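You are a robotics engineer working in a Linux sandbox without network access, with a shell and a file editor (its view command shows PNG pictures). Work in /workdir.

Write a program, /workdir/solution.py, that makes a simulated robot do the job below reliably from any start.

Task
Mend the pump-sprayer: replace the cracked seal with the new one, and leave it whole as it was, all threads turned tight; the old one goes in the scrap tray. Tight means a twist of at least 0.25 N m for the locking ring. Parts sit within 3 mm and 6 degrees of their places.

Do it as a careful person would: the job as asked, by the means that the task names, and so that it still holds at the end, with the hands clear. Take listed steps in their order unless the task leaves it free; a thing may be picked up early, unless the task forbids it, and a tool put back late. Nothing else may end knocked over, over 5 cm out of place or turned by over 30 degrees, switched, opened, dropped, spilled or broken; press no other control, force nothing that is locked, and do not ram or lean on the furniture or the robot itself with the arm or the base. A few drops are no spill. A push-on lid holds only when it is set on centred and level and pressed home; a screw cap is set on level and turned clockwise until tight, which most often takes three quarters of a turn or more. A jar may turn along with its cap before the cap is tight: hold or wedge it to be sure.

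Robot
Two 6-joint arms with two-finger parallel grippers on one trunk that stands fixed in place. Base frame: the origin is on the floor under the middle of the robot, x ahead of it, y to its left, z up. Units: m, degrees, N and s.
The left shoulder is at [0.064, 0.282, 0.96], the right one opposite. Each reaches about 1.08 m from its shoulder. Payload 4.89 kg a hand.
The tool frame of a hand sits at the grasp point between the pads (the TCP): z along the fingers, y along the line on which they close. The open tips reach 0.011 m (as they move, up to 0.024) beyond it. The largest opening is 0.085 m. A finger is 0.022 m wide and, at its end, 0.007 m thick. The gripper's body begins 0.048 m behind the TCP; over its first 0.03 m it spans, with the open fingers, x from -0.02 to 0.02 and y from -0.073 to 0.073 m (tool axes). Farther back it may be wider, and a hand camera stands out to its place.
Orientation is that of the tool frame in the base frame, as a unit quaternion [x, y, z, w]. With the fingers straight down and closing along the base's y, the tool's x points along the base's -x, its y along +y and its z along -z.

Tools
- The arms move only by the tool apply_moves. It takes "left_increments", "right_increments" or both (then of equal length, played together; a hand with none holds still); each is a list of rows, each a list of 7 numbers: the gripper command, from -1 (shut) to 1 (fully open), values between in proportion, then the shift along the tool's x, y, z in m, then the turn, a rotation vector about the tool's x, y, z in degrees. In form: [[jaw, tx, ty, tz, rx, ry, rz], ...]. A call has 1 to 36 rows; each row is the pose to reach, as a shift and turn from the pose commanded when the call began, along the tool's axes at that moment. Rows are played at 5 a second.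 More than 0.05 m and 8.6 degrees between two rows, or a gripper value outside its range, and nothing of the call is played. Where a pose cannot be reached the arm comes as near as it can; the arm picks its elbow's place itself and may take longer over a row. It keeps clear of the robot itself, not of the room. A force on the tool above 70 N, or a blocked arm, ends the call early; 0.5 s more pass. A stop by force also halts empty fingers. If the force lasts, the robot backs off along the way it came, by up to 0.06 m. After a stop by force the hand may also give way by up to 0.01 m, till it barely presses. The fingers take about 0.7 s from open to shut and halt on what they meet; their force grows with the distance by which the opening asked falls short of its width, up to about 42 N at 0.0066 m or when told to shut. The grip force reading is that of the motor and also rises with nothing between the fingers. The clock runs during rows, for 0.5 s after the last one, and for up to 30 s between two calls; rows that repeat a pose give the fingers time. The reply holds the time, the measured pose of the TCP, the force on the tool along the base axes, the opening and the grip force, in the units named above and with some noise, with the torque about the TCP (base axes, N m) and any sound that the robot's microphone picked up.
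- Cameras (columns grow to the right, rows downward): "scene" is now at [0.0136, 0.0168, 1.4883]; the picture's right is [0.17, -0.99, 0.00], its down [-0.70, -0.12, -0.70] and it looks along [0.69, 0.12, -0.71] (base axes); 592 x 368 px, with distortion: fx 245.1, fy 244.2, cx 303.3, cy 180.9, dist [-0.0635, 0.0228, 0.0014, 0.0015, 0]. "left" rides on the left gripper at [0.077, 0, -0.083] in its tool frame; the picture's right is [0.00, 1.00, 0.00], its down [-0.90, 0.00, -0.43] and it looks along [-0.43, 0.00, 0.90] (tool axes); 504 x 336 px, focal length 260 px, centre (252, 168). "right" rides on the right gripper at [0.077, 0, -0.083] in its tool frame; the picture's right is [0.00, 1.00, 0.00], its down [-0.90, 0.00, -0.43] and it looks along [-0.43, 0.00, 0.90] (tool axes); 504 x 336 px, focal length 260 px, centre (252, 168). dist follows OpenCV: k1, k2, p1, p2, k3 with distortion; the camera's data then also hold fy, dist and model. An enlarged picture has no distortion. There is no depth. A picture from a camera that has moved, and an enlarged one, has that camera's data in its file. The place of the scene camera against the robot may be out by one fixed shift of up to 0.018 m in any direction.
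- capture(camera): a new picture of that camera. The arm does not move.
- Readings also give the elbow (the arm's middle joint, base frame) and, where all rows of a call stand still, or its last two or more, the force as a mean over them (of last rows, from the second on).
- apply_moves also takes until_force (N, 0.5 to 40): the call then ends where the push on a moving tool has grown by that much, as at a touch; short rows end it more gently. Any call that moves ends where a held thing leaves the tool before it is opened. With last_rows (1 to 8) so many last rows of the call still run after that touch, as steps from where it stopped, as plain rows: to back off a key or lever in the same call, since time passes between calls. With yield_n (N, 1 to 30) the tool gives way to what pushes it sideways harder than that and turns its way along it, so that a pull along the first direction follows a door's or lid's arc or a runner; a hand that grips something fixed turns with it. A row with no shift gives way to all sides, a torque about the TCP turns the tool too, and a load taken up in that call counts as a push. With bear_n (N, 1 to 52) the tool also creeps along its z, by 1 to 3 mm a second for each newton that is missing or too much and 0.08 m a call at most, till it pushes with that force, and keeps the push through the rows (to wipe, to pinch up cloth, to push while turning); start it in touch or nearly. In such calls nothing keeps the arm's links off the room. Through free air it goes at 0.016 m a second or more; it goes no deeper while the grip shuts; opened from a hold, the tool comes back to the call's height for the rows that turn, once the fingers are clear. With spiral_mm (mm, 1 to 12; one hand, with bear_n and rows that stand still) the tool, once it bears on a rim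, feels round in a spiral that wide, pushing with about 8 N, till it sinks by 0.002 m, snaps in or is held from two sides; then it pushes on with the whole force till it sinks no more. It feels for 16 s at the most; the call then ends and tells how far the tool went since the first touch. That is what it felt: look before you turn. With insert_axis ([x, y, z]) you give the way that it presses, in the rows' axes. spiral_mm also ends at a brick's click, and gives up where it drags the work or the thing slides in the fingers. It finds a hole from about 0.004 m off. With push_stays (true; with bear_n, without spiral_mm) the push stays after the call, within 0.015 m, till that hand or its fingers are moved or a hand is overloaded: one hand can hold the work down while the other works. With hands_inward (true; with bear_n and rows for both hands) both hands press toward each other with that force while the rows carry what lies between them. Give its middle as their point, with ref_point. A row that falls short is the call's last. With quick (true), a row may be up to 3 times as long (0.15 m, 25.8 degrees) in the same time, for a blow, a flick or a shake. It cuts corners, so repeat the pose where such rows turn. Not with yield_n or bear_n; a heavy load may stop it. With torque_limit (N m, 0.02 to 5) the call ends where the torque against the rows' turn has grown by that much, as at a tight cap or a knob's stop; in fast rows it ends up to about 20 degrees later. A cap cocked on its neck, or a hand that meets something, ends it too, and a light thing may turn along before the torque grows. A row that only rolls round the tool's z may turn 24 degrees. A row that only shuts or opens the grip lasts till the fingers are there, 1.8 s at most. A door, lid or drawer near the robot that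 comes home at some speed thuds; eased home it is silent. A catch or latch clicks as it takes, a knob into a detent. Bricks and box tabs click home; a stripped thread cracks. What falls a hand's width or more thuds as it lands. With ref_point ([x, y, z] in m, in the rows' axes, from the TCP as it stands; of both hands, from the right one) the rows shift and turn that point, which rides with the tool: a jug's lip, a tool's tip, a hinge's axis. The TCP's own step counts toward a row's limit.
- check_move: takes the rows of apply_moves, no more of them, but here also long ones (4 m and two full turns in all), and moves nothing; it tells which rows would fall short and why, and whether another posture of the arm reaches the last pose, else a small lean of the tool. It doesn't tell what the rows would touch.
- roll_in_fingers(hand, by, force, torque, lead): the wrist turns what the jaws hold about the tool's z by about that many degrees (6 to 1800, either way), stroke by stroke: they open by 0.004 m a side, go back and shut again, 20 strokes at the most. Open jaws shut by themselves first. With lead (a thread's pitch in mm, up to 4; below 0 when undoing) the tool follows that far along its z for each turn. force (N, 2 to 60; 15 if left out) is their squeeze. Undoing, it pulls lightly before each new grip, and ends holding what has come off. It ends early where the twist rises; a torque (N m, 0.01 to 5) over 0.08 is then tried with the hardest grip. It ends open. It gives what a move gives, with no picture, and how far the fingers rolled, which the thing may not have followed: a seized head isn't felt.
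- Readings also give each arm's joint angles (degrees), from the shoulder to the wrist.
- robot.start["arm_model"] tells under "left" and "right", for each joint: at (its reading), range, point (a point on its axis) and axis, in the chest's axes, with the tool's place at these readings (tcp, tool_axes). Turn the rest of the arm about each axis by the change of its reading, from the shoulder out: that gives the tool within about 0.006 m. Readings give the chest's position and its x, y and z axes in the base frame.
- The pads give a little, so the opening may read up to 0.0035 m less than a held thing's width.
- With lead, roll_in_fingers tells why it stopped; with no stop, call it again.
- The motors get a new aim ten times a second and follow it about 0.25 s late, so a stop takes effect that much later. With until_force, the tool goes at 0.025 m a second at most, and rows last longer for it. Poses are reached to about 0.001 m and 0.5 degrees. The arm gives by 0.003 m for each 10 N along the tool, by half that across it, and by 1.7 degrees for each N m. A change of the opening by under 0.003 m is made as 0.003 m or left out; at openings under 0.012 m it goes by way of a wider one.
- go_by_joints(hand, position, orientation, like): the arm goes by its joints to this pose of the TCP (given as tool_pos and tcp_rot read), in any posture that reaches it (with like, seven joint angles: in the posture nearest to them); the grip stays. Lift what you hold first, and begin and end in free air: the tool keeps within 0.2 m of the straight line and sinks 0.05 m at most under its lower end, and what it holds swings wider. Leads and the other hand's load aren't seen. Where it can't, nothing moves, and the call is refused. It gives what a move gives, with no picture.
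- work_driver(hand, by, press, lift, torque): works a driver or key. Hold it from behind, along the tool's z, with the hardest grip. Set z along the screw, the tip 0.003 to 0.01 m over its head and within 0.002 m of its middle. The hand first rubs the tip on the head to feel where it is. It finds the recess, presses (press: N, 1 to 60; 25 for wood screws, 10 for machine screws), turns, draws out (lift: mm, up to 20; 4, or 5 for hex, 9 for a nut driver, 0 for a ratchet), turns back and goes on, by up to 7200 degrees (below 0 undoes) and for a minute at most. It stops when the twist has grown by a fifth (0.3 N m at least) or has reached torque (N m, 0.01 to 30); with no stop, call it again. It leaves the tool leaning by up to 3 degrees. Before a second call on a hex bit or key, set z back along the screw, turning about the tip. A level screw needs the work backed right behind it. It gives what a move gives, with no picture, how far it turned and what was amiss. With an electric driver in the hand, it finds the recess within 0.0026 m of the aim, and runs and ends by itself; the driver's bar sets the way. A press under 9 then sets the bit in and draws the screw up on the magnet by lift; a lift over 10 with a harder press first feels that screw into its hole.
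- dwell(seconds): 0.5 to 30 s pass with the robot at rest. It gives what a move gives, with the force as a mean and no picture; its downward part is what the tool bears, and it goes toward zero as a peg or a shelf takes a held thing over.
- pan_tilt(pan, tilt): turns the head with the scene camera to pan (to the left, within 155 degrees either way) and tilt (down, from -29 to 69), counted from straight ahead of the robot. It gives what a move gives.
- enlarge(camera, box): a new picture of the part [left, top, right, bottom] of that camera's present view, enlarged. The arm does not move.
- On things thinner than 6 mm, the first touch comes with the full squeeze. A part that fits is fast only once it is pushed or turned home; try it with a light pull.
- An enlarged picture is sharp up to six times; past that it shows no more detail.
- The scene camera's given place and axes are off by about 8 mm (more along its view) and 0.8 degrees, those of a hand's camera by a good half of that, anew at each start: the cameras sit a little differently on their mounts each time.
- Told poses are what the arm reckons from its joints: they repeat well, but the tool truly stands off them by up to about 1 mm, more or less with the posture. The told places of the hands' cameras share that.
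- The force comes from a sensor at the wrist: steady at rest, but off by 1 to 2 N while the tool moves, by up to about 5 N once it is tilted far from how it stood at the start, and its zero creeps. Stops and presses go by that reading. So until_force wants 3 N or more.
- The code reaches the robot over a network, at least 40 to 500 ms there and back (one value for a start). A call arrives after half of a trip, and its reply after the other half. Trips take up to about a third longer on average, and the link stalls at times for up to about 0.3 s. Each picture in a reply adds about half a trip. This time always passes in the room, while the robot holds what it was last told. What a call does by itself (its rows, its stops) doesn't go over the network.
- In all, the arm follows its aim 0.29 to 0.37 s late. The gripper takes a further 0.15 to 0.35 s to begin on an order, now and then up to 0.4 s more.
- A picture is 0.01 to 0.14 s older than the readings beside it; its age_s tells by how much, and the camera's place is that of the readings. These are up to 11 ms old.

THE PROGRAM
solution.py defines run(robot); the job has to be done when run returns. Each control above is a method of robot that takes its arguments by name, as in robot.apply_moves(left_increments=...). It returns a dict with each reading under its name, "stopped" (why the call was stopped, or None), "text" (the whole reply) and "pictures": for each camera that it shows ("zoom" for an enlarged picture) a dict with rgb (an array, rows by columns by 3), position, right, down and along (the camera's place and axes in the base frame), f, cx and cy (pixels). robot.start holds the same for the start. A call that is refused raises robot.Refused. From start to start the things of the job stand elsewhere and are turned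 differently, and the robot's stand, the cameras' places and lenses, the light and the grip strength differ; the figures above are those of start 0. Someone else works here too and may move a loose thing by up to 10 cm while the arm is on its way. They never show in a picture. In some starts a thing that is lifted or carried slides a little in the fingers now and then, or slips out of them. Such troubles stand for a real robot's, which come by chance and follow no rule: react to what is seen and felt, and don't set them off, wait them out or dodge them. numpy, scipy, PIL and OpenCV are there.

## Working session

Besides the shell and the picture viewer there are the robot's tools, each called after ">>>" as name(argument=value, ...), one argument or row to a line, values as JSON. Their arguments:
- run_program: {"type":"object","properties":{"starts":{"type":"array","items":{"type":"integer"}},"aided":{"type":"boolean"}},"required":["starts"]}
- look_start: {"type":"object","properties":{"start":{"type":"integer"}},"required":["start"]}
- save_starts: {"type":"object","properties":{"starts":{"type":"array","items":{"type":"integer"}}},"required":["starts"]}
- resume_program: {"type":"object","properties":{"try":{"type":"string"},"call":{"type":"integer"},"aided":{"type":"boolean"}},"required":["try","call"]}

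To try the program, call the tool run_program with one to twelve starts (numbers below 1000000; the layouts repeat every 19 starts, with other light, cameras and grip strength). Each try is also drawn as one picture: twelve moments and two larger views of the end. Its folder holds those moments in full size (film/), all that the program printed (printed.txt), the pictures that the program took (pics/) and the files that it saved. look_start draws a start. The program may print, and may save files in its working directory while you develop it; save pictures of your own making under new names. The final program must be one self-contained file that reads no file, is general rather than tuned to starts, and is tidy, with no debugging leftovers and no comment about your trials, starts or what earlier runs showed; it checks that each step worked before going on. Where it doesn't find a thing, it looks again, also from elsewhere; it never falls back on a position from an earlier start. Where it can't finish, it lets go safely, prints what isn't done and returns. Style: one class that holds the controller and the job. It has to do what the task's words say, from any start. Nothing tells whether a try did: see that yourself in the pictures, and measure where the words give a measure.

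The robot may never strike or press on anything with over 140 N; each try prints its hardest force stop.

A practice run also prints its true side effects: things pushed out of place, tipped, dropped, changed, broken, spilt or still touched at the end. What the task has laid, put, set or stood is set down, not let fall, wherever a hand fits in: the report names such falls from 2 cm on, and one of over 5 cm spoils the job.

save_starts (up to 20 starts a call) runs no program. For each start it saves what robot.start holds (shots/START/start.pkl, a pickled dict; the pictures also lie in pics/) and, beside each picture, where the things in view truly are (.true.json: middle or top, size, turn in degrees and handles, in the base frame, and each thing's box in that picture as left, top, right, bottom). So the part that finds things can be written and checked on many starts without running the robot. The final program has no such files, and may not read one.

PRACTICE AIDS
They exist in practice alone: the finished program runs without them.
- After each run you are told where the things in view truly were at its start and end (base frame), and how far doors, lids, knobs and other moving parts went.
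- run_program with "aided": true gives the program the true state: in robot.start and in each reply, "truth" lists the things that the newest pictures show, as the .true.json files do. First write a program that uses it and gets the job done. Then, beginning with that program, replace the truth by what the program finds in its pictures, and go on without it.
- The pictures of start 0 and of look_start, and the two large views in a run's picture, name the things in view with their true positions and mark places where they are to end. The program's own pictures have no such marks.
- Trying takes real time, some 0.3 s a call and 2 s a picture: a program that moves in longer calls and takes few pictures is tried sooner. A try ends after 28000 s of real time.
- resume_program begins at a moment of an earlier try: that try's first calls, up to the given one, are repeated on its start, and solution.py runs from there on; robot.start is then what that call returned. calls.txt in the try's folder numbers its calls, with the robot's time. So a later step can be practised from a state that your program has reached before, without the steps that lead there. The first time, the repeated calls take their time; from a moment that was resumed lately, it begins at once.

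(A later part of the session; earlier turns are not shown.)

```bash
cd /workdir && cat src/e_motion.py; sed -n 1,260p src/f_job.py
```

```text
    # ------------------------------------------------------------------ the arms

    def read(self, hand, name):
        return np.array(self.readings[f'{hand}_{name}'], float)

    def pose(self, hand):
        """A hand's measured pose."""
        tool = frame(self.read(hand, 'tool_pos'))
        tool[:3, :3] = Rotation.from_quat(self.read(hand, 'tcp_rot')).as_matrix()
        return self.as_pose(hand, tool)

    def held(self, hand):
        """The things that a hand carries."""
        return self.group(hand)[1:]

    def gripping(self, hand):
        """Whether the fingers still bear on what they closed on."""
        least = max(0.008, self.widths[hand] - 0.005)
        return self.read(hand, 'gripper_width') > least and self.read(hand, 'finger_force') > 0.7

    @staticmethod
    def fingertip(opening):
        """How far the fingertips reach beyond the TCP."""
        return np.interp(opening, (0, 0.03, 0.04, 0.057, 0.07, 0.085), (0.024, 0.023, 0.0218, 0.0197, 0.0165, 0.011))

    @staticmethod
    def wrist(hand, tools):
        """For tool frames: the three wrist joints, the azimuth at the middle of the last joint's
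        range, and that joint's angle."""
        base, offset = ARM_BASES[hand], -0.134 if hand == 'left' else 0.134
        fingers = tools[..., :3, 2]
        third = tools[..., :3, 3] - 0.242 * fingers
        spread = np.maximum(np.linalg.norm((third - base)[..., :2], axis=-1), 0.15)
        plane = np.radians(bearing(third - base)) - np.arcsin(offset / spread)
        normal = np.stack([-np.sin(plane), np.cos(plane), np.zeros_like(plane)], -1)
        link = np.cross(fingers, normal)
        link /= np.linalg.norm(link, axis=-1, keepdims=True)
        second = third - 0.0997 * link
        twist = np.degrees(np.arctan2((tools[..., :3, 1] * link).sum(-1), -(tools[..., :3, 0] * link).sum(-1)))
        return np.stack([second - offset * normal, second, third], -2), np.degrees(plane) + 180, twist

    def as_pose(self, hand, tools):
        """Hand poses of tool frames, with the azimuth in the range that the wrist can turn through."""
        azimuth, tilt, roll = np.moveaxis(Rotation.from_matrix(tools[..., :3, :3]).as_euler('ZYX', degrees=True), -1, 0)
        middle = self.wrist(hand, tools)[1]
        return np.concatenate([tools[..., :3, 3], np.stack([middle + wrap(azimuth - middle), tilt, wrap(roll - 180)], -1)], -1)

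    def reachable(self, hand, poses, spare=0.0):
        """Which poses an arm can reach, with some length and a matching turn of the wrist to spare."""
        joints, middle, twist = self.wrist(hand, tool_frame(poses))
        reach = np.linalg.norm(joints[..., 0, :] - ARM_BASES[hand], axis=-1)
        wound = np.maximum(np.abs(poses[..., 3] - middle), np.abs(twist))
        return (reach < REACH - spare) & (reach > 0.28) & (joints[..., 2, 0] > 0.2) & (wound < 165 - 200 * spare)

    def balls(self, hand, poses, opening):
        """Centres and radii of balls that fill a hand and its wrist at these poses."""
        tip, half = self.fingertip(opening), opening / 2
        finger = [(x, half + 0.005, tip - back, 0.006) for x in (-0.006, 0.006) for back in (0.006, 0.017)]
        finger += [(0, half + 0.009, tip - 0.031, 0.012), (0, half + 0.015, tip - 0.047, 0.016),
                   (0, 0.6 * half + 0.029, -0.055, 0.019), (0, 0.04, -0.085, 0.025)]
        body = [(0, 0, -0.09, 0.042), (0, 0, -0.13, 0.042), (0, 0, -0.17, 0.045), (0, 0, -0.21, 0.05),
                (0.085, 0, -0.093, 0.034), (0.055, 0, -0.125, 0.028)]
        balls = np.vstack([finger, np.multiply(finger, (1, -1, 1, 1)), body])
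        tools = tool_frame(poses)
        centres = np.concatenate([apply(tools, balls[:, :3]), self.wrist(hand, tools)[0]], -2)
        return centres, np.r_[balls[:, 3], 0.06, 0.06, 0.06]

    def gauge(self, hand, opening, ignore=(), load=True):
        """A function that tells, for poses of a hand, how far each of its balls stays from the counter,
        the things and the other hand. With `load`, what the hand carries counts as part of it."""
        things = [name for name in self.places if name not in self.held(hand) and name not in ignore]
        cloud = cKDTree(np.vstack([self.skin(things)[0], self.fixtures, -UP]))
        other = OTHER[hand]
        other_centres, other_radii = self.balls(other, self.pose(other), self.read(other, 'gripper_width'))
        cargo = apply(np.linalg.inv(self.where(hand)), self.skin(self.held(hand) if load else [])[0])
        cargo = cargo[::len(cargo) // 150 + 1]

        def gaps(poses):
            centres, radii = self.balls(hand, poses, opening)
            centres = np.concatenate([centres, apply(tool_frame(poses), cargo)], -2)
            apart = np.linalg.norm(centres[..., None, :] - other_centres, axis=-1) - other_radii - 0.015
            nearest = np.minimum(cloud.query(centres, distance_upper_bound=0.12)[0], apart.min(-1))
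            return np.minimum(nearest, centres[..., 2] - self.counter) - np.r_[radii, np.zeros(len(cargo))]
        return gaps

    @staticmethod
    def legs(corners, step, turn):
        """Poses along straight legs, at most `step` m and `turn` degrees apart; one list for each leg."""
        counts = [max(np.linalg.norm((b - a)[:3]) / step, np.linalg.norm((b - a)[3:]) / turn)
                  for a, b in zip(corners, corners[1:])]
        return [np.linspace(a, b, int(count) + 2)[1:] for a, b, count in zip(corners, corners[1:], counts)]

    def send(self, hand, shifts, **limits):
        """Play frames, given from the hand's present one, as rows; return why it stopped, if it did."""
        turns = Rotation.from_matrix(shifts[:, :3, :3]).as_rotvec(degrees=True)
        jaw = np.full(len(shifts), np.clip(self.openings[hand] / 0.0425 - 1, -1, 1))
        rows = np.column_stack([jaw, shifts[:, :3, 3], turns]).tolist()
        self.readings = self.robot.apply_moves(**{f'{hand}_increments': rows}, **limits)
        return self.readings['stopped']

    def move(self, hand, *corners, step=0.04, **limits):
        """Go straight from corner to corner, pausing at each. Returns whether a limit stopped the hand;
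        any other stop, or falling short, is an error."""
        start = self.pose(hand)
        legs = self.legs([start, *corners], step, 7.5)
        poses = np.vstack([start] + [np.vstack([leg, leg[-1:], leg[-1:]]) for leg in legs])
        while len(poses) > 1:
            tools = tool_frame(poses[:37])
            stopped = self.send(hand, np.linalg.inv(tools[0]) @ tools[1:], **limits)
            if not stopped:
                poses = poses[36:]
            elif limits and 'asked' in stopped:
                return True
            elif 'left the tool' in stopped and self.held(hand) and self.gripping(hand):
                reached = np.abs((poses[:37] - self.pose(hand)) * POSE_UNITS).sum(1).argmin()
                poses = np.vstack([self.pose(hand), poses[reached:]])
            else:
                raise RuntimeError(f'the {hand} hand was stopped: {stopped}')
        if np.linalg.norm((self.pose(hand) - corners[-1])[:3]) > 0.006:
            raise RuntimeError(f'the {hand} hand fell short of its aim')
        return False

    def grip(self, hand, opening):
        """Move the fingers; return the opening that they come to."""
        self.openings[hand] = opening
        self.send(hand, frame(np.zeros((4, 3))))
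        self.widths[hand] = self.read(hand, 'gripper_width')
        return self.widths[hand]

    def route(self, hand, goal):
        """Corners of a clear way to a pose, over the things where it can be; None if there is none."""
        start = self.pose(hand)
        gaps = self.gauge(hand, max(self.openings[hand], self.read(hand, 'gripper_width')))
        ends = gaps(np.array([start, goal]))
        if ends[1].min() < 0:
            return None
        needed = np.minimum(0.012, ends.min(0) - 0.002)
        low = max(start[2], goal[2])
        heights = [max(low, self.counter + 0.25), self.counter + 0.25, low, low + 0.05, low + 0.1]
        ways = [[]] if np.linalg.norm((goal - start)[:2]) < 0.03 else []
        ways += [[np.r_[end[:2], max(end[2], height), end[3:]] for end in (start, goal)] for height in heights]
        random = np.random.default_rng(0)
        for detour in np.linspace(0, 0.1, 150):
            middle = (start + goal) / 2 + np.r_[heading(random.uniform(0, 360)) * detour, random.normal(0, 40), 0, 0]
            middle[2] = low + random.uniform(0, 0.12)
            ways.append([np.r_[start[:2], start[2] + random.uniform(0, 1) * (middle[2] - start[2]), start[3:]], middle,
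                         np.r_[goal[:2], goal[2] + random.uniform(0, 1) * (middle[2] - goal[2]), goal[3:]]])
        for way in ways:
            poses = np.vstack(self.legs([start, *way, goal], 0.012, 7))
            if self.reachable(hand, poses[1:], -0.004).all() and (gaps(poses) >= needed).all():
                return way + [goal]
        return None

    def travel(self, hand, goal):
        """Take a hand to a pose by a clear way, feeling its way where it comes down among the things."""
        corners = self.route(hand, goal)
        if corners is None:
            raise RuntimeError(f'there is no clear way for the {hand} hand')
        way = [after for before, after in zip([self.pose(hand)] + corners, corners)
               if np.abs((after - before) * POSE_UNITS).max() > 2][:-1]
        above = ([self.pose(hand)] + way)[-1]
        lowest = self.skin(self.held(hand))[0][:, 2].min(initial=self.pose(hand)[2] - 0.024)
        if above[2] < goal[2] + 0.01 or lowest + goal[2] - self.pose(hand)[2] > self.counter + 0.21:
            self.move(hand, *way, goal)
            return
        if way:
            self.move(hand, *way)
        if self.move(hand, goal, until_force=10):
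            self.move(hand, above)
            raise RuntimeError(f'something is in the way of the {hand} hand')

    def park(self, hand):
        """Take a hand out of the way, high over its own side."""
        goal = np.array([0.36, ARM_BASES[hand][1], 1.3, 180, 0, 0])
        if np.abs((self.pose(hand) - goal) * POSE_UNITS).max() > 3:
            self.travel(hand, goal)

    def choose(self, hand, tools, opening, retreat, ignore=(), penalty=0.0):
        """Of these tool frames, the pose with the most room, there and all along a retreat; None if
        the hand fits nowhere."""
        poses = self.as_pose(hand, tools)
        stages = poses[:, None] + np.linspace(0, 1, 5)[:, None] * np.r_[retreat, 0, 0, 0]
        gaps = self.gauge(hand, opening, ignore, load=False)(stages.reshape(-1, 6)).reshape(len(poses), -1)
        fits = self.reachable(hand, stages.reshape(-1, 6), 0.003).reshape(len(poses), -1).all(1) & (gaps.min(1) > 0.001)
        change = poses - self.pose(hand)
        turn, shift = np.abs(change[:, 3]), np.linalg.norm(change[:, :2], axis=1)
        effort = turn / 400 + np.minimum(turn / 30 + 15 * shift, 0.9)
        cost = np.where(fits, 1000 * (np.maximum(0.025 - gaps, 0) ** 2).sum(1) + penalty + effort, np.inf)
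        return poses[np.argmin(cost)] if np.isfinite(cost.min()) else None

    # ------------------------------------------------------------------ looking

    def spot_knob(self):
        """The scene camera's place and, judged by its size, that of the plunger's knob: a yellow patch
        over a green one."""
        for pan, tilt in ((None, None), (0, 50), (-35, 45), (35, 45), (0, 25)):
            if pan is not None:
                self.robot.pan_tilt(pan=pan, tilt=tilt)
            masks = self.colour_masks('scene', self.robot.capture(camera='scene')['pictures']['scene'])[1]
            patches = cv2.connectedComponentsWithStats(masks['yellow'].astype(np.uint8))[2][1:]
            sizes = [min(area, masks['green'][y + h:y + h + w, max(x - w // 2, 0):x + w + w // 2].sum())
                     for x, y, w, h, area in patches]
            if max(sizes, default=0) < 25:
                continue
            x, y, w, h, _ = patches[np.argmax(sizes)]
            size = np.array(masks['yellow'].shape[::-1])
            corner = np.clip((x + w / 2, y + h / 2) - size / 12, 0, size * 5 / 6)
            zoom = self.robot.enlarge(camera='scene', box=[int(v) for v in (*corner, *corner + size / 6)])
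            zoom = zoom['pictures']['zoom']
            labels = ndimage.label(self.colour_masks('scene', zoom)[1]['yellow'])[0]
            rows, columns = np.nonzero(labels == np.argmax(np.bincount(labels.ravel(), minlength=2)[1:]) + 1)
            if len(rows) < 200:
                continue
            rays = (zoom['along'] + np.outer(columns - zoom['cx'], zoom['right']) / zoom['f']
                    + np.outer(rows - zoom['cy'], zoom['down']) / zoom['f'])
            rays /= np.linalg.norm(rays, axis=1, keepdims=True)
            distance = GRIPS['plunger'].width / np.ptp(rays @ heading(bearing(rays.mean(0)) + 90))
            if 0.3 < distance < 1.3:
                return zoom['position'], zoom['position'] + rays.mean(0) * distance
        raise RuntimeError('the sprayer is nowhere to be seen')

    def tour(self, hand, target):
        """Take pictures of a place on the counter from one high viewpoint after another."""
        if not self.steadying:
            self.park(OTHER[hand])
        if not self.held(hand):
            self.openings[hand] = 0.085
        toward = (target - ARM_BASES[hand]) * (1, 1, 0)
        distance, azimuth = min(np.linalg.norm(toward), 0.62), bearing(toward)
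        for back, height, turn, tilt in ((0, 0.36, 0, 0), (0, 0.36, -75, 0), (0.08, 0.36, -30, -22),
                                         (0.2, 0.32, 0, 20), (0, 0.36, 75, 0), (0.08, 0.36, 110, -15)):
            place = ARM_BASES[hand] + heading(azimuth) * max(distance - back, 0.36)
            pose = np.r_[place[:2], self.counter + height, azimuth + 180 + turn, tilt, 0]
            if self.reachable(hand, pose) and self.route(hand, pose):
                self.travel(hand, pose)
                yield self.capture(hand)

    def survey(self):
        """Calibrate the hand cameras, map the counter and find the things on it."""
        for hand in HANDS:
            self.park(hand)
        eye, knob = self.spot_knob()
        self.counter = knob[2] - KNOB
        views = {hand: [] for hand in HANDS}
        for hand in reversed(HANDS):
            for nearer in (1, 1, 0.85):
                aim = knob * (nearer, nearer, 1)
                views[hand] += self.tour(hand, aim)
                calibrated = self.calibrate(hand, views[hand], doubt=0.03)
                knob = eye + (knob - eye) * (self.counter + KNOB - eye[2]) / (knob - eye)[2]
                if calibrated and np.linalg.norm(knob - aim) < 0.12:
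                    break
            if not calibrated:
                raise RuntimeError(f'the {hand} camera cannot make out the counter')
        everything = views['left'] + views['right']
        bare = self.bare_counter(everything)
        self.room = ndimage.distance_transform_edt(ndimage.binary_dilation(bare, iterations=30)) * CELL
        self.places['tank'] = (None, frame(knob - UP * KNOB))
        self.places.update({part: ('tank', frame(UP * SEATS[part])) for part in SEATS if part != 'new seal'})
        for name, within in (('tank', 0.1), ('block', 0.55), ('tray', 0.55), ('new seal', 0.55)):
            self.places.setdefault(name, (None, frame(knob - UP)))
            if not self.detect(name, everything, self.spots(CELL, knob, within)):
                self.find(name, knob, within)
        self.chart(bare)
        self.touch_counter()
        for hand in HANDS:
            self.calibrate(hand, views[hand], doubt=0)
        for name in ('tank', 'block', 'tray', 'new seal'):
            self.measure(name, everything)

    def touch_counter(self):
        """Feel for the counter's exact height with the left fingertips."""
        tips = frame(UP * (self.fingertip(0) + 0.01), (180, 0, 0))
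        pose = self.free_place('left', tips, 0.0, self.where('block')[:3, 3])[1]
        self.openings['left'] = 0.0
        self.travel('left', pose)
        if not self.move('left', pose - upward(0.018), step=0.002, until_force=5):
            raise RuntimeError('the counter is not where the cameras put it')
        height = self.pose('left')[2] - self.fingertip(0)
        self.move('left', pose)
        if abs(height - self.counter) < 0.005:
            self.counter = height

    def root(self, name):
        """The thing at the bottom of the stack that a thing belongs to."""
        parent = self.places[name][0]
        return name if parent is None or parent in HANDS else self.root(parent)

    def top_points(self, name):
        """Points of the upper end of a thing and of what rides on it."""
        points = self.skin(self.group(name))[0]
        return points[points[:, 2] > points[:, 2].max() - 0.06]

    def look(self, hand, name):
        """Measure a thing closely from where the hand is; tell whether it is where it was thought to be."""
        root = self.root(name)
        view = self.enlarge(hand, np.vstack([self.top_points(name), self.skin([name])[0][::9]])
                            if root != 'tank' else self.top_points(root))
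        if root in CLOSE_UP:
            found = self.measure(root, [view], CLOSE_UP[root])
            if root == name:
                return found
        play = 0.002 if root in ('tank', 'block') else 0.004
        return self.measure(name, [view], (play, play, 0.003, 2, 2, 0))

    def find(self, name, near=None, within=0.16):
        """Look for a thing that isn't where it was thought to be, from more and more sides."""
        near = self.where(name)[:3, 3] if near is None else near
        for hand in HANDS:
            if hand == 'right' and self.steadying:
                self.let_go()
            views = []
            for view in self.tour(hand, near):
                views.append(view)
                if len(views) > 1 and self.recognise(name, views, near, within + 0.05 * (len(views) - 2)):
                    self.park(hand)
                    return
        raise RuntimeError(f'the {name} is nowhere to be seen')

    def recognise(self, name, views, near, within):
        """Search views for a thing, first in the places that are made for it and then on the counter."""
        before = self.places[name]
        for site in SITES.get(name, ()):
            if self.locate(site, views):
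                self.attach(name, site, self.seat(name, site))
                if self.measure(name, views, (0.003, 0.003, 0.004, 4, 4, 0), least=0.62):
                    return True
                self.places[name] = before
        return self.detect(name, views, self.spots(CELL, near, within))

    def locate(self, name, views):
        """Tell whether views show a thing on the counter, where it stood or not far from there."""
        return (self.measure(name, views, least=0.4) and (name != 'tank' or self.steadying or self.orient(views))
                or self.detect(name, views, self.spots(CELL, self.where(name)[:3, 3], 0.16)))

    def review(self):
        """After a mishap, find out what the hands still hold and where the things now stand."""
        for hand in HANDS:
            if not self.gripping(hand):
                self.drop(hand)
        views = list(self.tour('left', self.where('tank')[:3, 3]))
        self.park('left')
        for name in [name for name, (parent, _) in self.places.items() if parent is None]:
            if not (self.recognise(name, views, self.where(name)[:3, 3], 0.25) if name in SITES
                    else self.locate(name, views)):
                self.find(name)

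    # ------------------------------------------------------------------ taking and setting down

    @staticmethod
    def spun(where, offset):
        """Frames at an offset from a frame, once for every 15 degrees of turn about that frame's axis."""
        return where @ frame(np.zeros((24, 3)), np.outer(np.arange(24) * 15, UP)) @ offset

    def free_place(self, hand, offset, opening, near):
        """The nearest spot on the counter with room around it, and a pose that puts the tool at an offset from it."""
        others = cKDTree(self.skin([name for name in self.places if name not in self.held(hand)])[0][:, :2])
        spots = self.spots(0.055, every=6)
        gaps = others.query(spots[:, :2])[0]
        open_air = cKDTree(np.vstack([self.fixtures, -UP])[:, :2]).query(spots[:, :2])[0]
        cost = (np.linalg.norm((spots - near)[:, :2], axis=1) + 6 * np.maximum(0.085 - gaps, 0)
                + 6 * np.maximum(0.12 - open_air, 0))
        for index in np.argsort(cost):
            if gaps[index] > 0.05 and self.reachable(hand, np.r_[spots[index, :2], self.counter + 0.2, 180, 0, 0]):
                pose = self.choose(hand, self.spun(frame(spots[index]), offset), opening, UP * 0.15)
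                if pose is not None:
                    return frame(spots[index]), pose
        raise RuntimeError('there is no free place on the counter')

    def headroom(self, name, point):
        """How far a thing, with what rides on it, stands up over a point."""
        points = self.skin(self.group(name))[0] - point
        return points[np.hypot(*points[:, :2].T) < 0.03, 2].max(initial=0)

    def hover(self, name, grip):
        """How far a hand has to rise from its grip on a part to be clear of it."""
        return max(0.045, self.headroom(name, grip) + 0.033)

    def hold(self, name):
        """How a thing is gripped; the tank by its ring or, while that is off, by its neck."""
        if name == 'tank':
            return GRIPS[name if self.places['ring'][0] == 'tank' else 'neck']
        return (FALLEN_GRIPS if self.fallen(name) else GRIPS)[name]

    def settle(self, name):
        """Correct a measured part by what is known: it is no lower than what it rests on, and one that
        seems to lean a little stands upright."""
        site, where, waist = self.places[name][0], self.where(name).copy(), frame(UP * self.hold(name).height)
        floor = self.seat(name, site)[2, 3] if site in ('tank', 'block') else self.counter + (site == 'tray') * 0.004
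        where[2, 3] += max(0, floor - self.skin([name])[0][:, 2].min())
        self.attach(name, site, levelled(where @ waist) @ np.linalg.inv(waist))

    def waist(self, name):
        """The point on a part's axis where it is gripped."""
        return (self.where(name) @ frame(UP * self.hold(name).height))[:3, 3]

    def tumbling_grips(self, name):
        """Tool frames for gripping a fallen part, slanted so that the wrist can give it a quarter turn."""
        axis, waist = self.where(name)[:3, 2], self.waist(name)
        waist[2] = max(waist[2], self.skin([name])[0][:, 2].min() + 0.014)
        tools = np.vstack([self.spun(frame(waist, UP * bearing(axis)),
                                     tool_frame((0, 0, 0, 0, tilt, 0)) @ frame(-UP * self.hold(name).depth))
                           for tilt in (30, 36, -54, -60)])
        return tools[(axis[2] < -0.7) | (np.abs(tools[:, :3, 1] @ axis) < 0.05) & (tools[:, :3, 2] @ axis < 0)]

    def grasp_pose(self, hand, name, rate=None):
        """The best pose for gripping a part and the rise to hover over it, or None. `rate` adds a cost
        for each of an array of tool frames."""
        self.settle(name)
        hold = self.hold(name)
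        if self.fallen(name) and name in LYING:
            tools, lean = self.tumbling_grips(name), 0
        else:
            waist = frame(self.waist(name))
            waist[:3, :3] = np.eye(3) if self.fallen(name) else self.where(name)[:3, :3]
            ways = list(itertools.product((0, 10, -10, 18, -18), sorted({hold.aside, -hold.aside})))
            tools = np.vstack([self.spun(waist, tool_frame((0, 0, 0, 0, tilt, 0)) @ frame((0, aside, -hold.depth)))
                               for tilt, aside in ways])
            lean = np.repeat([abs(tilt) for tilt, _ in ways], len(tools) // len(ways))
        rise = self.hover(name, tools[0, :3, 3])
        pose = self.choose(hand, tools, hold.opening, UP * rise, [name] if name != 'tank' else ['ring'],
                           lean / 6 + (rate(tools) if rate else 0))
        return pose if pose is None else (pose, upward(rise))

    def grasp(self, hand, name, rate=None):
        """Hover over a part, measure it, come down round it and grip it."""
        for _ in range(5):
            hold, plan = self.hold(name), self.grasp_pose(hand, name, rate)
            if plan is None:
                raise RuntimeError(f'the {hand} hand cannot get at the {name}')
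            self.openings[hand] = hold.opening
            self.travel(hand, plan[0] + plan[1])
            if not self.look(hand, name):
                self.find(name)
                continue
            pose, rise = self.grasp_pose(hand, name, rate) or (np.zeros(6), 0)
            if np.abs(pose - plan[0])[:3].max() > 0.015 or np.abs(pose - plan[0])[3:].max() > 8:
                continue
            self.move(hand, pose + rise)
            centre = self.waist(name)
            if (not self.move(hand, pose, step=0.005, until_force=7) and self.look(hand, name)
                    and np.linalg.norm(aside := self.waist(name) - centre) < 0.005):
                self.move(hand, pose + np.r_[aside[:2], 0, 0, 0, 0])
                if abs(self.grip(hand, hold.squeeze) - hold.width) < 0.004 and self.gripping(hand):
                    self.settle(name)
                    self.attach(name, hand)
                    return
                self.grip(hand, hold.opening)
            self.move(hand, self.pose(hand) + rise)
        raise RuntimeError(f'the {name} could not be gripped')
```

```bash
cd /workdir && sed -n 261,738p src/f_job.py
```

```text
    def release(self, hand, name, site):
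        """Open the fingers and rise clear of a part that now rests on a site."""
        hold = self.hold(name)
        self.attach(name, site)
        self.grip(hand, hold.opening)
        pose = self.pose(hand)
        if hold.aside:
            self.strip(hand, name)
        self.move(hand, pose + upward(self.hover(name, pose[:3])), step=0.02)

    def strip(self, hand, name):
        """A seal may stay wedged on the finger in its bore: push that finger down through it, and
        see that the seal stays behind when the hand rises."""
        pose = self.pose(hand)
        for force in (24, 30, 36, 36):
            self.move(hand, pose - upward(0.032), step=0.002, until_force=force)
            low = self.capture(hand)
            around = self.silhouette(low, [apply(self.where(name), circle(0.034, 0.007, 24))])
            self.move(hand, pose + upward(0.014), step=0.004)
            before, after = (view['masks'][SECTIONS[name][0][0]] & around for view in (low, self.capture(hand)))
            if (before & after).sum() < 0.6 * (before | after).sum():
                return
        self.move(hand, pose, step=0.004, until_force=6)
        self.grip(hand, self.hold(name).squeeze)
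        self.attach(name, hand)
        raise RuntimeError(f'the {name} clings to the finger')

    def take(self, name):
        """Lift a part clear of what it stands in; returns the hand that holds it."""
        site = self.places[name][0]
        if site in HANDS:
            return site
        if site == 'tank':
            self.steady()
        else:
            self.let_go()
        hand = 'left'
        if self.grasp_pose(hand, name) is None and site != 'tank':
            self.park(hand)
            hand = 'right'
        if (name, site) == ('ring', 'tank'):
            self.unscrew()
        else:
            self.grasp(hand, name)
        pose, foot = self.pose(hand), self.where(name)[:3, 3]
        rise = max(0.03, (self.headroom(site, foot) if site else 0) + 0.012)
        if not (self.draw_barrel(rise) if (name, site) == ('barrel', 'tank') else self.lift(hand, UP * rise)):
            self.lower(hand, name, pose, foot[2] + 0.004)
            self.release(hand, name, site)
            raise RuntimeError(f'the {name} does not come free')
        self.check_load(hand, name)
        return hand

    def lift(self, hand, shift):
        """Raise a part slowly; returns whether nothing held it back."""
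        return not self.move(hand, self.pose(hand) + np.r_[shift, 0, 0, 0], step=0.004, until_force=15)

    def draw_barrel(self, rise):
        """Draw the barrel out through the very middle of the seal, which comes up with it if the two
        rub. Returns whether it came out alone."""
        seal = next(name for name in ('old seal', 'new seal') if self.places[name][0] == 'tank')
        start, aside = self.pose('left')[2], np.zeros(3)
        for height in (0.03, 0.045, 0.06, rise):
            if not self.lift('left', aside + UP * (start + height - self.pose('left')[2])):
                return False
            view = self.enlarge('left', self.skin([seal, 'barrel'])[0])
            if not self.measure(seal, [view], (0.002, 0.002, 0.001, 1, 1, 0)):
                return False
            lifted = SEATS['barrel'] - SEATS[seal] + self.pose('left')[2] - start
            centred = levelled(self.where(seal)) @ frame(UP * lifted)
            self.attach('barrel', 'left', centred)
            self.fit('barrel', [view], (0.001, 0.001, 0, 0.3, 0, 0), self.where('left'))
            aside = ((centred - self.where('barrel'))[:3, 3] * (1, 1, 0)).clip(-0.0015, 0.0015)
        return True

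    def drop(self, hand, site=None):
        """Note that a hand no longer holds its load."""
        for name in [name for name, (parent, _) in self.places.items() if parent == hand]:
            self.attach(name, site)

    def seat(self, name, site):
        """Frame of a part that sits in its place on a site."""
        foot = levelled(self.where(site)).copy()
        foot[2, 3] = self.counter
        if site == 'tray':
            return foot @ frame(UP * 0.004) @ self.resting(name, 180 if self.where(name)[2, 2] < 0 else 0)
        return foot @ frame((HOLES[name][0], 0, 0.005) if site == 'block' else UP * SEATS[name])

    def placing(self, hand, name, site):
        """Where a held part is to rest, the hand's pose for that, and the rise to hover over it. One that
        was picked up upside down is laid on its side."""
        opening, in_hand = self.hold(name).opening, np.linalg.inv(self.places[name][1])
        if site is None:
            rest = (self.resting(name, LYING.get(name, 180) if in_hand[2, 2] > 0 else 0)
                    @ frame((0, 0, 0), -UP * bearing(in_hand[:3, 2])))
            spot, pose = self.free_place(hand, rest @ in_hand, opening, self.where('tank')[:3, 3])
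            return spot @ rest, pose, upward(0.03)
        seat = self.seat(name, site)
        rise = UP * max(0.03, self.headroom(site, seat[:3, 3]) + 0.012)
        pose = self.choose(hand, self.spun(seat, in_hand), opening, rise, ['tank'] if name == 'new seal' else [])
        if pose is None:
            raise RuntimeError(f'the {hand} hand has no room to set the {name} down')
        return seat, pose, np.r_[rise, 0, 0, 0]

    def check_load(self, hand, name):
        """Make sure that a part is still in the hand, and measure how it lies there."""
        if not self.gripping(hand):
            self.drop(hand)
            raise RuntimeError(f'the {name} is no longer in the hand')
        self.measure_held(name, self.enlarge(hand, self.skin([name])[0]))

    def lower(self, hand, name, pose, height):
        """Lower a part and tell whether it comes to rest at its height. Where it catches above that,
        feel round for the way in."""
        for _ in range(4):
            touched = self.move(hand, np.r_[self.pose(hand)[:2], pose[2] - 0.007, pose[3:]], step=0.004, until_force=6)
            caught = self.where(name)[2, 3]
            if caught < height:
                return touched
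            self.send(hand, frame(np.zeros((3, 3))), bear_n=5, spiral_mm=3,
                      insert_axis=(-self.where(hand)[2, :3]).tolist())
            if self.where(name)[2, 3] > caught - 0.0015:
                break
            self.move(hand, self.pose(hand) + upward(0.002))
        return False

    def set_down(self, hand, name, site):
        """Carry a part over its place, measure both, and lower it till it rests there."""
        slack = 0.004 + (PROUD.get(name, 0) if site == 'tank' else 0)
        for _ in range(5):
            seat, planned, rise = self.placing(hand, name, site)
            peek = planned + rise - np.r_[heading(planned[3]) * 0.025, 0, 0, 0]
            roomy = site and self.gauge(hand, self.read(hand, 'gripper_width'))(peek).min() > 0.008
            self.travel(hand, peek if roomy and self.route(hand, peek) else planned + rise)
            if site:
                mouth = apply(seat, circle(0.03, rise[2] - 0.018, 8))
                view = self.enlarge(hand, mouth if site == 'tank' else np.vstack([mouth, self.skin([site])[0]]))
                if not self.measure(site, [view], CLOSE_UP[site]):
                    self.find(site)
                    continue
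            self.check_load(hand, name)
            seat, pose, rise = self.placing(hand, name, site)
            if np.abs(pose - planned)[:3].max() > 0.012 or np.abs(pose - planned)[3:].max() > 8:
                continue
            self.move(hand, pose + rise)
            if self.lower(hand, name, pose, seat[2, 3] + slack):
                self.release(hand, name, site)
                return
            self.move(hand, pose + rise, step=0.01)
        raise RuntimeError(f'the {name} does not go into its place')

    def stand_up(self, name):
        """Turn a fallen part upright, a quarter turn at a time; a long one is stood in the block."""
        for _ in range(4):
            if not (self.fallen(name) and name in LYING):
                return
            hand = self.take(name)
            self.set_down(hand, name, 'block' if name in HOLES and self.places[name][1][2, 2] < 0 else None)
        raise RuntimeError(f'the {name} could not be stood up')

    def misfit(self, name, site):
        """How far a part is from its place on a site: sideways and upward in m, and its lean in degrees."""
        offset = np.linalg.inv(self.seat(name, site)) @ self.where(name)
        aside = (offset @ frame(UP * GRIPS[name].height))[:2, 3]
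        return np.hypot(*aside), offset[2, 3], np.degrees(np.arccos(min(offset[2, 2], 1)))

    def sits(self, hand, name, site):
        """Look at a part that has been set down and tell whether it sits as it should."""
        if not self.look(hand, name):
            return False
        if site is None:
            return True
        aside, above, lean = self.misfit(name, site)
        if site == 'tank':
            return aside < 0.003 and abs(above) < 0.003 and lean < 5
        return aside < 0.03 and above < 0.012

    def transfer(self, name, site):
        """Bring a part to its place on a site, or with no site to a free spot, and check it there."""
        for attempt in range(6):
            try:
                if attempt > 1:
                    self.let_go()
                    self.stand = np.eye(4)
                if attempt:
                    self.review()
                    self.make_room()
                self.stand_up(name)
                hand = self.take(name)
                if name == 'old seal':
                    self.let_go()
                if (name, hand) == ('ring', 'left'):
                    self.steady()
                self.set_down(hand, name, site)
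                if (name, site) == ('new seal', 'tank'):
                    self.press_seal(hand)
                if (name, site) == ('ring', 'tank'):
                    self.screw_on()
                    hand = 'left'
                if self.sits(hand, name, site):
                    if hand == 'right':
                        self.park(hand)
                    return
                trouble = f'the {name} does not sit right'
            except RuntimeError as error:
                trouble = str(error)
            print(f'Trying again: {trouble}.')
        raise RuntimeError(trouble)

    def press_seal(self, hand):
        """Push the new seal home with the fingertips on its rim."""
        if not self.look(hand, 'new seal'):
            raise RuntimeError('the new seal is not on the neck')
        self.grip(hand, 0.03)
        pose = np.r_[self.seat('new seal', 'tank')[:3, 3] + UP * (0.014 + self.fingertip(0.03)), self.pose(hand)[3], 0, 0]
        self.move(hand, pose + upward(0.012))
        self.move(hand, pose - upward(0.012), step=0.002, until_force=15)
        self.move(hand, pose + upward(0.04), step=0.02)
        self.grip(hand, GRIPS['new seal'].opening)

    # ------------------------------------------------------------------ the tank and its ring

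    def handle_poses(self):
        """The right hand's pose on the tank's handle, and the one from which it goes there."""
        tool = self.where('tank') @ tool_frame(HANDLE_GRIP)
        return self.as_pose('right', np.array([tool, tool @ frame(-UP * 0.07)]))

    def steady(self):
        """Hold the tank by its handle with the right hand."""
        for _ in range(4):
            if self.steadying:
                return
            self.make_room()
            self.openings['right'] = 0.06
            before = self.handle_poses()[1]
            if self.route('right', before) is None:
                self.park('left')
            self.travel('right', before)
            if not self.measure('tank', [self.capture('right')], (0.0015, 0.0015, 0.001, 0, 0, 1), least=0.33):
                self.find('tank')
                continue
            grip, ready = self.handle_poses()
            if np.linalg.norm((ready - before)[:3]) > 0.02:
                continue
            self.move('right', ready)
            if not self.move('right', grip, step=0.005, until_force=7):
                self.steadying = 0.012 < self.grip('right', 0.0) < 0.024
            if not self.steadying:
                self.grip('right', 0.06)
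                self.move('right', ready, step=0.02)
        if not self.steadying:
            raise RuntimeError("the tank's handle could not be gripped")

    def let_go(self):
        """Take the right hand off the tank's handle and out of the way."""
        if self.steadying:
            self.steadying = False
            self.grip('right', 0.06)
            self.move('right', self.as_pose('right', self.where('right') @ frame(-UP * 0.07)), step=0.02)
            self.park('right')

    def screw(self, degrees, step, **limits):
        """Roll the left hand along the ring's thread, anticlockwise from above for positive degrees.
        Returns whether the twist stopped it."""
        calls = int(abs(degrees) / step / 33) + 1
        angles = np.linspace(0, -degrees / calls, int(abs(degrees) / calls / step) + 2)[1:]
        angles = np.r_[angles, angles[-1], angles[-1]]
        for _ in range(calls):
            stopped = self.send('left', frame(np.outer(angles / 360 * PITCH, UP), np.outer(angles, UP)), **limits)
            if stopped and 'asked' not in stopped:
                raise RuntimeError(f'the left hand was stopped: {stopped}')
            if stopped:
                return True
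        return False

    def grasp_ring(self, twist):
        """Grip the ring on the tank upright, with the wrist wound up to about this angle."""
        def rate(tools):
            poses = self.as_pose('left', tools)
            wound = poses[:, 3] - self.wrist('left', tools)[1]
            upright = -tools[:, :3, 2] @ self.where('ring')[:3, 2] > 0.997
            return np.where(upright, np.abs(wound - twist), np.inf)
        self.grasp('left', 'ring', rate)

    def unscrew(self):
        """Turn the ring to the end of its thread; it is left in the left hand."""
        for stroke in range(3):
            if stroke:
                self.release('left', 'ring', 'tank')
            self.grasp_ring(-135)
            if self.screw(THREAD / PITCH * 120 + 38, 6, torque_limit=2):
                self.release('left', 'ring', 'tank')
                raise RuntimeError('the ring does not turn')

    def screw_on(self):
        """Turn the ring down its thread, stroke by stroke, till the twist shows that it is tight."""
        self.steady()
        for _ in range(6):
            self.grasp_ring(135)
            end, zero, twist = self.pose('left')[3] - 260, self.read('left', 'ft_torque')[2], 0
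            while twist < TIGHT and self.pose('left')[3] > end + 3:
                if self.screw(end - self.pose('left')[3], 3, torque_limit=0.15):
                    for step in range(20):
                        self.screw(-1.5, 2)
                        twist = self.read('left', 'ft_torque')[2] - zero
                        if twist >= TIGHT or (step > 6 and twist < 0.1):
                            break
            self.release('left', 'ring', 'tank')
            if twist >= TIGHT:
                self.let_go()
                return
        raise RuntimeError('the ring does not tighten')

    def bystanders(self):
        """All that stands on the counter apart from the sprayer."""
        return [member for name, (parent, _) in self.places.items() if parent is None and name != 'tank'
                for member in self.group(name)]

    def tank_at(self, where, distance, angle):
        """Whether the tank stands within a distance and an angle of a frame."""
        offset = np.linalg.inv(where) @ self.where('tank')
        return np.hypot(*offset[:2, 3]) < distance and abs(bearing(offset[:3, 0])) < angle

    def suits(self, where):
        """Whether both hands can do their work on the tank when it stands at this frame."""
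        before, self.places['tank'] = self.places['tank'], (None, where)
        holds = self.handle_poses()
        top = self.as_pose('left', where @ tool_frame((0, 0, 0.16, 0, 0, 0)))
        sweep = np.array([np.r_[top[:3], azimuth, 0, 0] for azimuth in
                          self.wrist('left', tool_frame(top))[1] + np.linspace(-150, 150, 13)])
        fine = (self.reachable('right', holds, 0.02).all()
                and self.reachable('left', sweep + upward(0.135), 0.012).all())
        if fine:
            centres, radii = self.balls('right', holds, 0.06)
            aside = cKDTree(self.skin(['block'])[0][:, :2]).query(centres[..., :2])[0] - radii
            others = cKDTree(np.vstack([self.skin(self.bystanders())[0], self.fixtures]))
            swept, sizes = self.balls('left', sweep, 0.076)
            fine = (aside.min() > 0.09 and (others.query(centres)[0] - radii).min() > 0.015
                    and (others.query(swept)[0] - sizes).min() > 0.015)
        self.places['tank'] = before
        return fine

    def stands(self, near, yaw, within, gap):
        """Frames where the tank would stand on the counter, `gap` clear of the other things, sorted by
        how little they differ from a place and a yaw."""
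        spots = np.vstack([near, self.spots(0.07, near, within, every=6)])
        trials = np.array([(*spot, turn) for spot in spots for turn in range(-165, 181, 15)])
        cost = np.linalg.norm(trials[:, :3] - near, axis=1) + np.abs(trials[:, 3]) / 1200
        frames = frame(trials[:, :3], np.outer(trials[:, 3] + yaw, UP))
        others = cKDTree(self.skin(self.bystanders())[0][:, :2])
        gaps = others.query(apply(frames, np.array([(0, 0, 0), (0.105, 0, 0), (-0.105, 0, 0)]))[..., :2])[0]
        clear = (gaps - (0.055, 0.012, 0.012)).min(1) > gap
        return frames[clear][np.argsort(cost[clear])]

    def carry_cost(self, hand, goal):
        """A function that rates grips on the tank by how well they serve to carry it to a frame."""
        def rate(tools):
            start = self.as_pose(hand, tools)
            end = self.as_pose(hand, goal @ np.linalg.inv(self.where('tank')) @ tools)
            ends = np.stack([end, end + upward(0.07)])
            gaps = self.gauge(hand, self.hold('tank').opening, self.group('tank'), load=False)(end)
            fine = self.reachable(hand, ends, 0.004).all(0) & (gaps.min(1) > 0.01) & (np.abs(end - start)[:, 3] < 181)
            return np.where(fine, 0, np.inf)
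        return rate

    def carrier(self, goal):
        """The hand that can carry the tank straight to a frame, if there is one."""
        start = self.where('tank')
        body = apply(np.linalg.inv(start), self.skin(['tank'])[0][::7])
        shares = np.linspace(0, 1, 20)[:, None]
        way = frame(start[:3, 3] + shares * (goal - start)[:3, 3] + UP * CARRY,
                    (bearing(start[:3, 0]) + shares * wrap(bearing(goal[:3, 0]) - bearing(start[:3, 0]))) * UP)
        others = np.vstack([self.skin([name for name in self.bystanders() if name != 'new seal'])[0], self.fixtures])
        if cKDTree(others).query(apply(way, body), distance_upper_bound=0.01)[0].min() < 0.01:
            return None
        return next((hand for hand in reversed(HANDS)
                     if not self.held(hand) and self.grasp_pose(hand, 'tank', self.carry_cost(hand, goal))), None)

    def shift_tank(self, goals):
        """Carry the tank, just over the counter, to the first of these frames that a hand can bring it to."""
        for hand in HANDS:
            self.park(hand)
        hand, goal = next(((hand, goal) for goal in goals if (hand := self.carrier(goal))), (None, None))
        if hand is None:
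            raise RuntimeError('there is no place to carry the sprayer to')
        self.grasp(hand, 'tank', self.carry_cost(hand, goal))
        end, lift = self.as_pose(hand, goal @ np.linalg.inv(self.places['tank'][1])), upward(CARRY)
        try:
            self.move(hand, self.pose(hand) + lift, step=0.005)
            self.move(hand, end + lift, step=0.015)
        finally:
            self.move(hand, self.pose(hand) - lift * 1.3, step=0.003, until_force=6)
            self.release(hand, 'tank', None)
        if not self.measure('tank', [self.capture(hand)]):
            self.find('tank')

    def bring_tank(self, content, goals):
        """Move the tank, to the frames that `goals` yields, till `content` is with where it stands."""
        for _ in range(4):
            if content():
                return
            try:
                self.shift_tank(goals())
            except RuntimeError as trouble:
                print(f'Trying again: {trouble}.')
                self.find('tank')
        if not content():
            raise RuntimeError('the sprayer could not be moved')

    def make_room(self):
        """Have the tank stand where both hands can work on it and the other things are free."""
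        def stands(within, gap):
            where = self.where('tank')
            return self.stands(np.r_[where[:2, 3], self.counter], bearing(where[:3, 0]), within, gap)

        def content():
            return (self.steadying or self.tank_at(self.stand, 0.015, 10)
                    or any(self.tank_at(where, 0.001, 1) and self.suits(where) for where in stands(0, 0.04)[:1]))

        def roomy(where):
            return all(self.suits(where @ frame(shift, UP * turn)) for shift, turn in
                       (((0, 0, 0), 0), ((0.006, 0.006, 0), 4), ((-0.006, -0.006, 0), -4)))
        self.bring_tank(content, lambda: filter(roomy, stands(0.35, 0.055)))
        self.stand = self.where('tank')

    def put_back(self, home):
        """Stand the tank where it was found, or as near to that as there is room."""
        self.bring_tank(lambda: self.tank_at(home, 0.025, 17),
                        lambda: self.stands(home[:3, 3], bearing(home[:3, 0]), 0.1, 0.004))

    # ------------------------------------------------------------------ the job

    def seal_at_tank(self):
        """Whether the new seal lies so close to the tank that the two may be caught in each other."""
        return np.linalg.norm((self.where('new seal') - self.where('tank'))[:2, 3]) < 0.082

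    def mend(self):
        """Do the job; if that fails, let go safely and say what is left."""
        steps = [('plunger', 'block'), ('ring', None), ('barrel', 'block'), ('old seal', 'tray'),
                 ('new seal', 'tank'), ('barrel', 'tank'), ('ring', 'tank'), ('plunger', 'tank')]
        try:
            self.survey()
            found = self.where('tank')
            home = frame((*found[:2, 3], self.counter), UP * bearing(found[:3, 0]))
            wedged = self.seal_at_tank()
            self.make_room()
            if wedged:
                self.review()
                if self.seal_at_tank():
                    self.attach('new seal', 'tank')
                    self.put_back(home)
                    raise RuntimeError("the new seal is stuck in the tank's wall, so the sprayer is left unopened")
            while steps:
                self.transfer(*steps[0])
                steps.pop(0)
            self.put_back(home)
            print('The sprayer has its new seal and is whole again; the old seal is in the tray.')
        except (RuntimeError, self.robot.Refused) as trouble:
            undone = [f'{name} to the {site or "counter"}' for name, site in steps] or ['sprayer back to its place']
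            print(f'Stopped: {trouble}. Not done: {", ".join(undone)}.')
        self.withdraw()

    def withdraw(self):
        """Set down whatever is held and take both hands away."""
        for hand in HANDS:
            try:
                for name in self.held(hand)[:1]:
                    self.set_down(hand, name, None)
                if hand == 'right':
                    self.let_go()
                self.park(hand)
            except (RuntimeError, self.robot.Refused) as trouble:
                print(f'The {hand} hand could not be taken away: {trouble}.')


def run(robot):
    SprayerMender(robot).mend()
```

```bash
cd /workdir && cat dev.py mkres.py lg.sh; ls runs | tail -12; cat tmp/x1.py | head -40
```

```text
# ---------------------------------------------------------------- development wrapper
import time, traceback, pickle, functools
np.set_printoptions(precision=1, suppress=True, linewidth=220)
TN={'tank':'pump sprayer tank','block':'parts block','tray':'scrap tray','new seal':'new seal','old seal':'cracked seal','barrel':'pump barrel','ring':'locking ring','plunger':'pump plunger'}
LEN={'new seal':.014,'old seal':.014,'barrel':.104,'ring':.03,'plunger':.098,'block':.05,'tray':.025,'tank':.15}
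class Tap:
    def __init__(s,r): s.r=r; s.start=r.start; s.Refused=r.Refused; s.n=0; s.truth={}; s.clock=0
    def __getattr__(s,k):
        def call(**kw):
            s.n+=1; rep=getattr(s.r,k)(**kw); s.clock=rep.get('clock',s.clock)
            for x in rep.get('truth') or []: s.truth[x['name']]=dict(x,n=s.n)
            ex=[l for l in rep['text'].split('\n') if l and not l.startswith(('left_','right_','chest','head pan','clock','left joints','right joints'))] if k=='apply_moves' else []
            ex=[l for l in ex if 'as was asked' not in l and 'amount asked' not in l]
            if ex: LOG('   !!',k,ex)
            return rep
        return call
_log=open('log.txt','w'); _depth=[0]; _tap=[None]
def LOG(*a): print('%4d %6.1f'%(_tap[0].n,_tap[0].clock),' '*_depth[0],*a,file=_log,flush=True)
class Dev(SprayerMender):
    k=0; _e=0; _p=-1
    def fit(s,*a,**k):
        e=super().fit(*a,**k); s._e=max(e,s._e); return e
    def coloured_share(s,*a):
        r=super().coloured_share(*a)
        if len(a)>2: s._p=r
        else: s._c=r
        return r
    def measure(s,name,views,*a,**k):
        s._c=s._p=-1; s._e=0; T0=s.where(name); return s.report(name,views,T0,super().measure(name,views,*a,**k))
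    def measure_held(s,name,view):
        s._c=-1; s._e=0; T0=s.where(name); return s.report(name,[view],T0,super().measure_held(name,view))
    def report(s,name,views,T0,ok):
        T=s.where(name); c=T[:3,3]+T[:3,2]*LEN[name]/2
        if name=='tank': c=c+T[:3,0]*.0035
        t=s.robot.truth.get(TN[name]); err=''
        if t and t['n']>=s.robot.n-1: err='err %s truetilt %s'%((c-t['centre'])*1000,t['tilt'])+(' yawerr %.1f'%wrap(bearing(T[:3,0])-t['yaw']) if name=='tank' else '')
        par=s.places[name][0]
        LOG('measure %s on %s: %s e%.2f c%.2f at %s lean %.1f moved %s'%(name,par,'ok' if ok else 'FAIL',s._e,s._c,T[:3,3]*1000,np.degrees(np.arccos(min(1,T[2,2]))),(T-T0)[:3,3]*1000),err+(' p%.2f'%s._p if name=='tank' else ''),('rel %s'%(s.places[name][1][:3,3]*1000) if par else ''),('w %.1f N %.1f'%(s.read(par,'gripper_width')*1000,s.read(par,'finger_force')) if par in HANDS else ''))
        vw=views[-1]; im=vw['raw'][:,:,::-1].copy()
        for u in s.project(vw,s.outline(vw,s.group(name))[0]): cv2.circle(im,(int(round(u[0]*4)),int(round(u[1]*4))),3,(255,0,255) if ok else (0,0,255),-1,cv2.LINE_AA,2)
        cv2.imwrite('m%03d_%s%s.jpg'%(s.robot.n,name.replace(' ',''),'' if ok else '_FAIL'),im)
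        return ok
    def move(s,hand,*c,**k):
        r=super().move(hand,*c,**k)
        if 'until_force' in k: LOG('guarded',hand,'stop' if r else 'free','short',(s.pose(hand)-c[-1])[:3]*1000,'z %.1f'%(s.pose(hand)[2]*1000),'F',s.read(hand,'contact_force'))
        return r
    def lift(s,hand,shift):
        LOG('lift',np.round(shift*1000,2).tolist()); return super().lift(hand,shift)
    def grip(s,hand,w):
        r=super().grip(hand,w); LOG('grip',hand,w,'->',r,'N',s.read(hand,'finger_force'),'F',s.read(hand,'contact_force')); return r
    def screw(s,d,st,**k):
        r=super().screw(d,st,**k); LOG('screw %.1f'%d,r,'az %.1f z %.1f'%(s.pose('left')[3],s.pose('left')[2]*1000),'T',s.read('left','ft_torque').tolist(),'F',s.read('left','contact_force')); return r
    def travel(s,hand,goal):
        LOG('travel',hand,goal*(1000,1000,1000,1,1,1)); return super().travel(hand,goal)
    def dump(s,tag):
        pickle.dump({'poses':{h:s.pose(h) for h in HANDS},**{k:v for k,v in s.__dict__.items() if k not in('robot','shapes','cells','readings')}},open('state_%03d_%s.pkl'%(s.robot.n,tag),'wb'))
def _wrap(n):
    f=getattr(Dev,n)
    def g(s,*a,**k):
        LOG('>',n,*[x for x in a if isinstance(x,(str,type(None)))]); _depth[0]+=1; t=time.process_time()
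        if n in('transfer','put_back','make_room'): s.room=s.room.astype('f2'); s.dump(n); s.room=s.room.astype('f8')
        try:
            r=f(s,*a,**k)
            if n in('spot_knob',): LOG('=',r[1]*1000)
            if n in('calibrate','touch_counter'): LOG('=',r,'counter %.1f'%(s.counter*1000),{h:s.mounts[h][:3,3]*1000 for h in HANDS})
            return r
        except Exception as e: LOG('RAISE',n,repr(e)); raise
        finally: _depth[0]-=1
    setattr(Dev,n,g)
for _n in 'review survey spot_knob calibrate touch_counter find detect grasp release strip take set_down transfer draw_barrel press_seal steady let_go unscrew screw_on shift_tank make_room put_back withdraw'.split(): _wrap(_n)
def snap(d,hand,tag):
    cv2.imwrite('x%03d_%s.jpg'%(d.robot.n+1,tag),d.robot.capture(camera=hand)['pictures'][hand]['rgb'][:,:,::-1])
def tru(d,name):
    t=d.robot.truth.get(TN[name]); return t and (np.array(t['centre'])*1000,t['tilt'],t['n'])
def V(*a): return np.array(a+(0,)*(6-len(a)),float)
def run(robot):
    _tap[0]=Tap(robot); robot.start.setdefault('pictures',{}); d=Dev(_tap[0])
    if 'STATE' in globals():
        d.__dict__.update(pickle.loads(zlib.decompress(base64.b64decode(STATE)))); d.room=d.room.astype('f8'); _tap[0].n=CALL
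        d.readings=d.robot.dwell(seconds=0.5)
    try: MAIN(d)
    except Exception: LOG(traceback.format_exc()); print(traceback.format_exc()[-600:])
    import resource; LOG('END cpu %.0f mem %d'%(time.process_time(),resource.getrusage(0).ru_maxrss/1024))
def MAIN(d): d.mend()
"""mkres.py run call extra.py : build a solution.py that restores the state saved at that call and runs extra's MAIN."""
import sys,glob,pickle,zlib,base64,subprocess,json,numpy as np
run,n,extra=sys.argv[1:4]
st=pickle.load(open(sorted(glob.glob(f'runs/{run}/state_{int(n):03d}_*.pkl'))[-1],'rb')); st.pop('poses',None)
if 'lenses' not in st:
    st['lenses']={}
    for h in ('left','right'):
        j=json.load(open(f'runs/{run}/pics/000_{h}.json')); st['lenses'][h]={'f':j['f'],'centre':(j['cx'],j['cy']),'size':np.array([504,336])}
blob=base64.b64encode(zlib.compress(pickle.dumps(st))).decode()
open('tmp/res.py','w').write(f"\nimport zlib,base64\nSTATE={blob!r}\nCALL={int(n)}\n"+open(extra).read())
print(subprocess.run(['./mk.sh','dev','tmp/res.py'],capture_output=True,text=True))
#!/bin/bash
# lg.sh run from_call to_call
awk -v a=${2:-0} -v b=${3:-9999} '$1+0>=a && $1+0<=b' runs/$1/log.txt | grep -vE "> (steady|release|let_go|detect)" | sed 's/ truetilt/ tt/; s/measure //; s/  */ /g' | cut -c1-${4:-200}
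061_start422
061_start426
061_start427
061_start428
061_start429
062_start422
063_start422
064_start417
065_start417
066_start417
067_start380
068_start380
def MAIN(d):
    d.robot.dwell(seconds=2)
```

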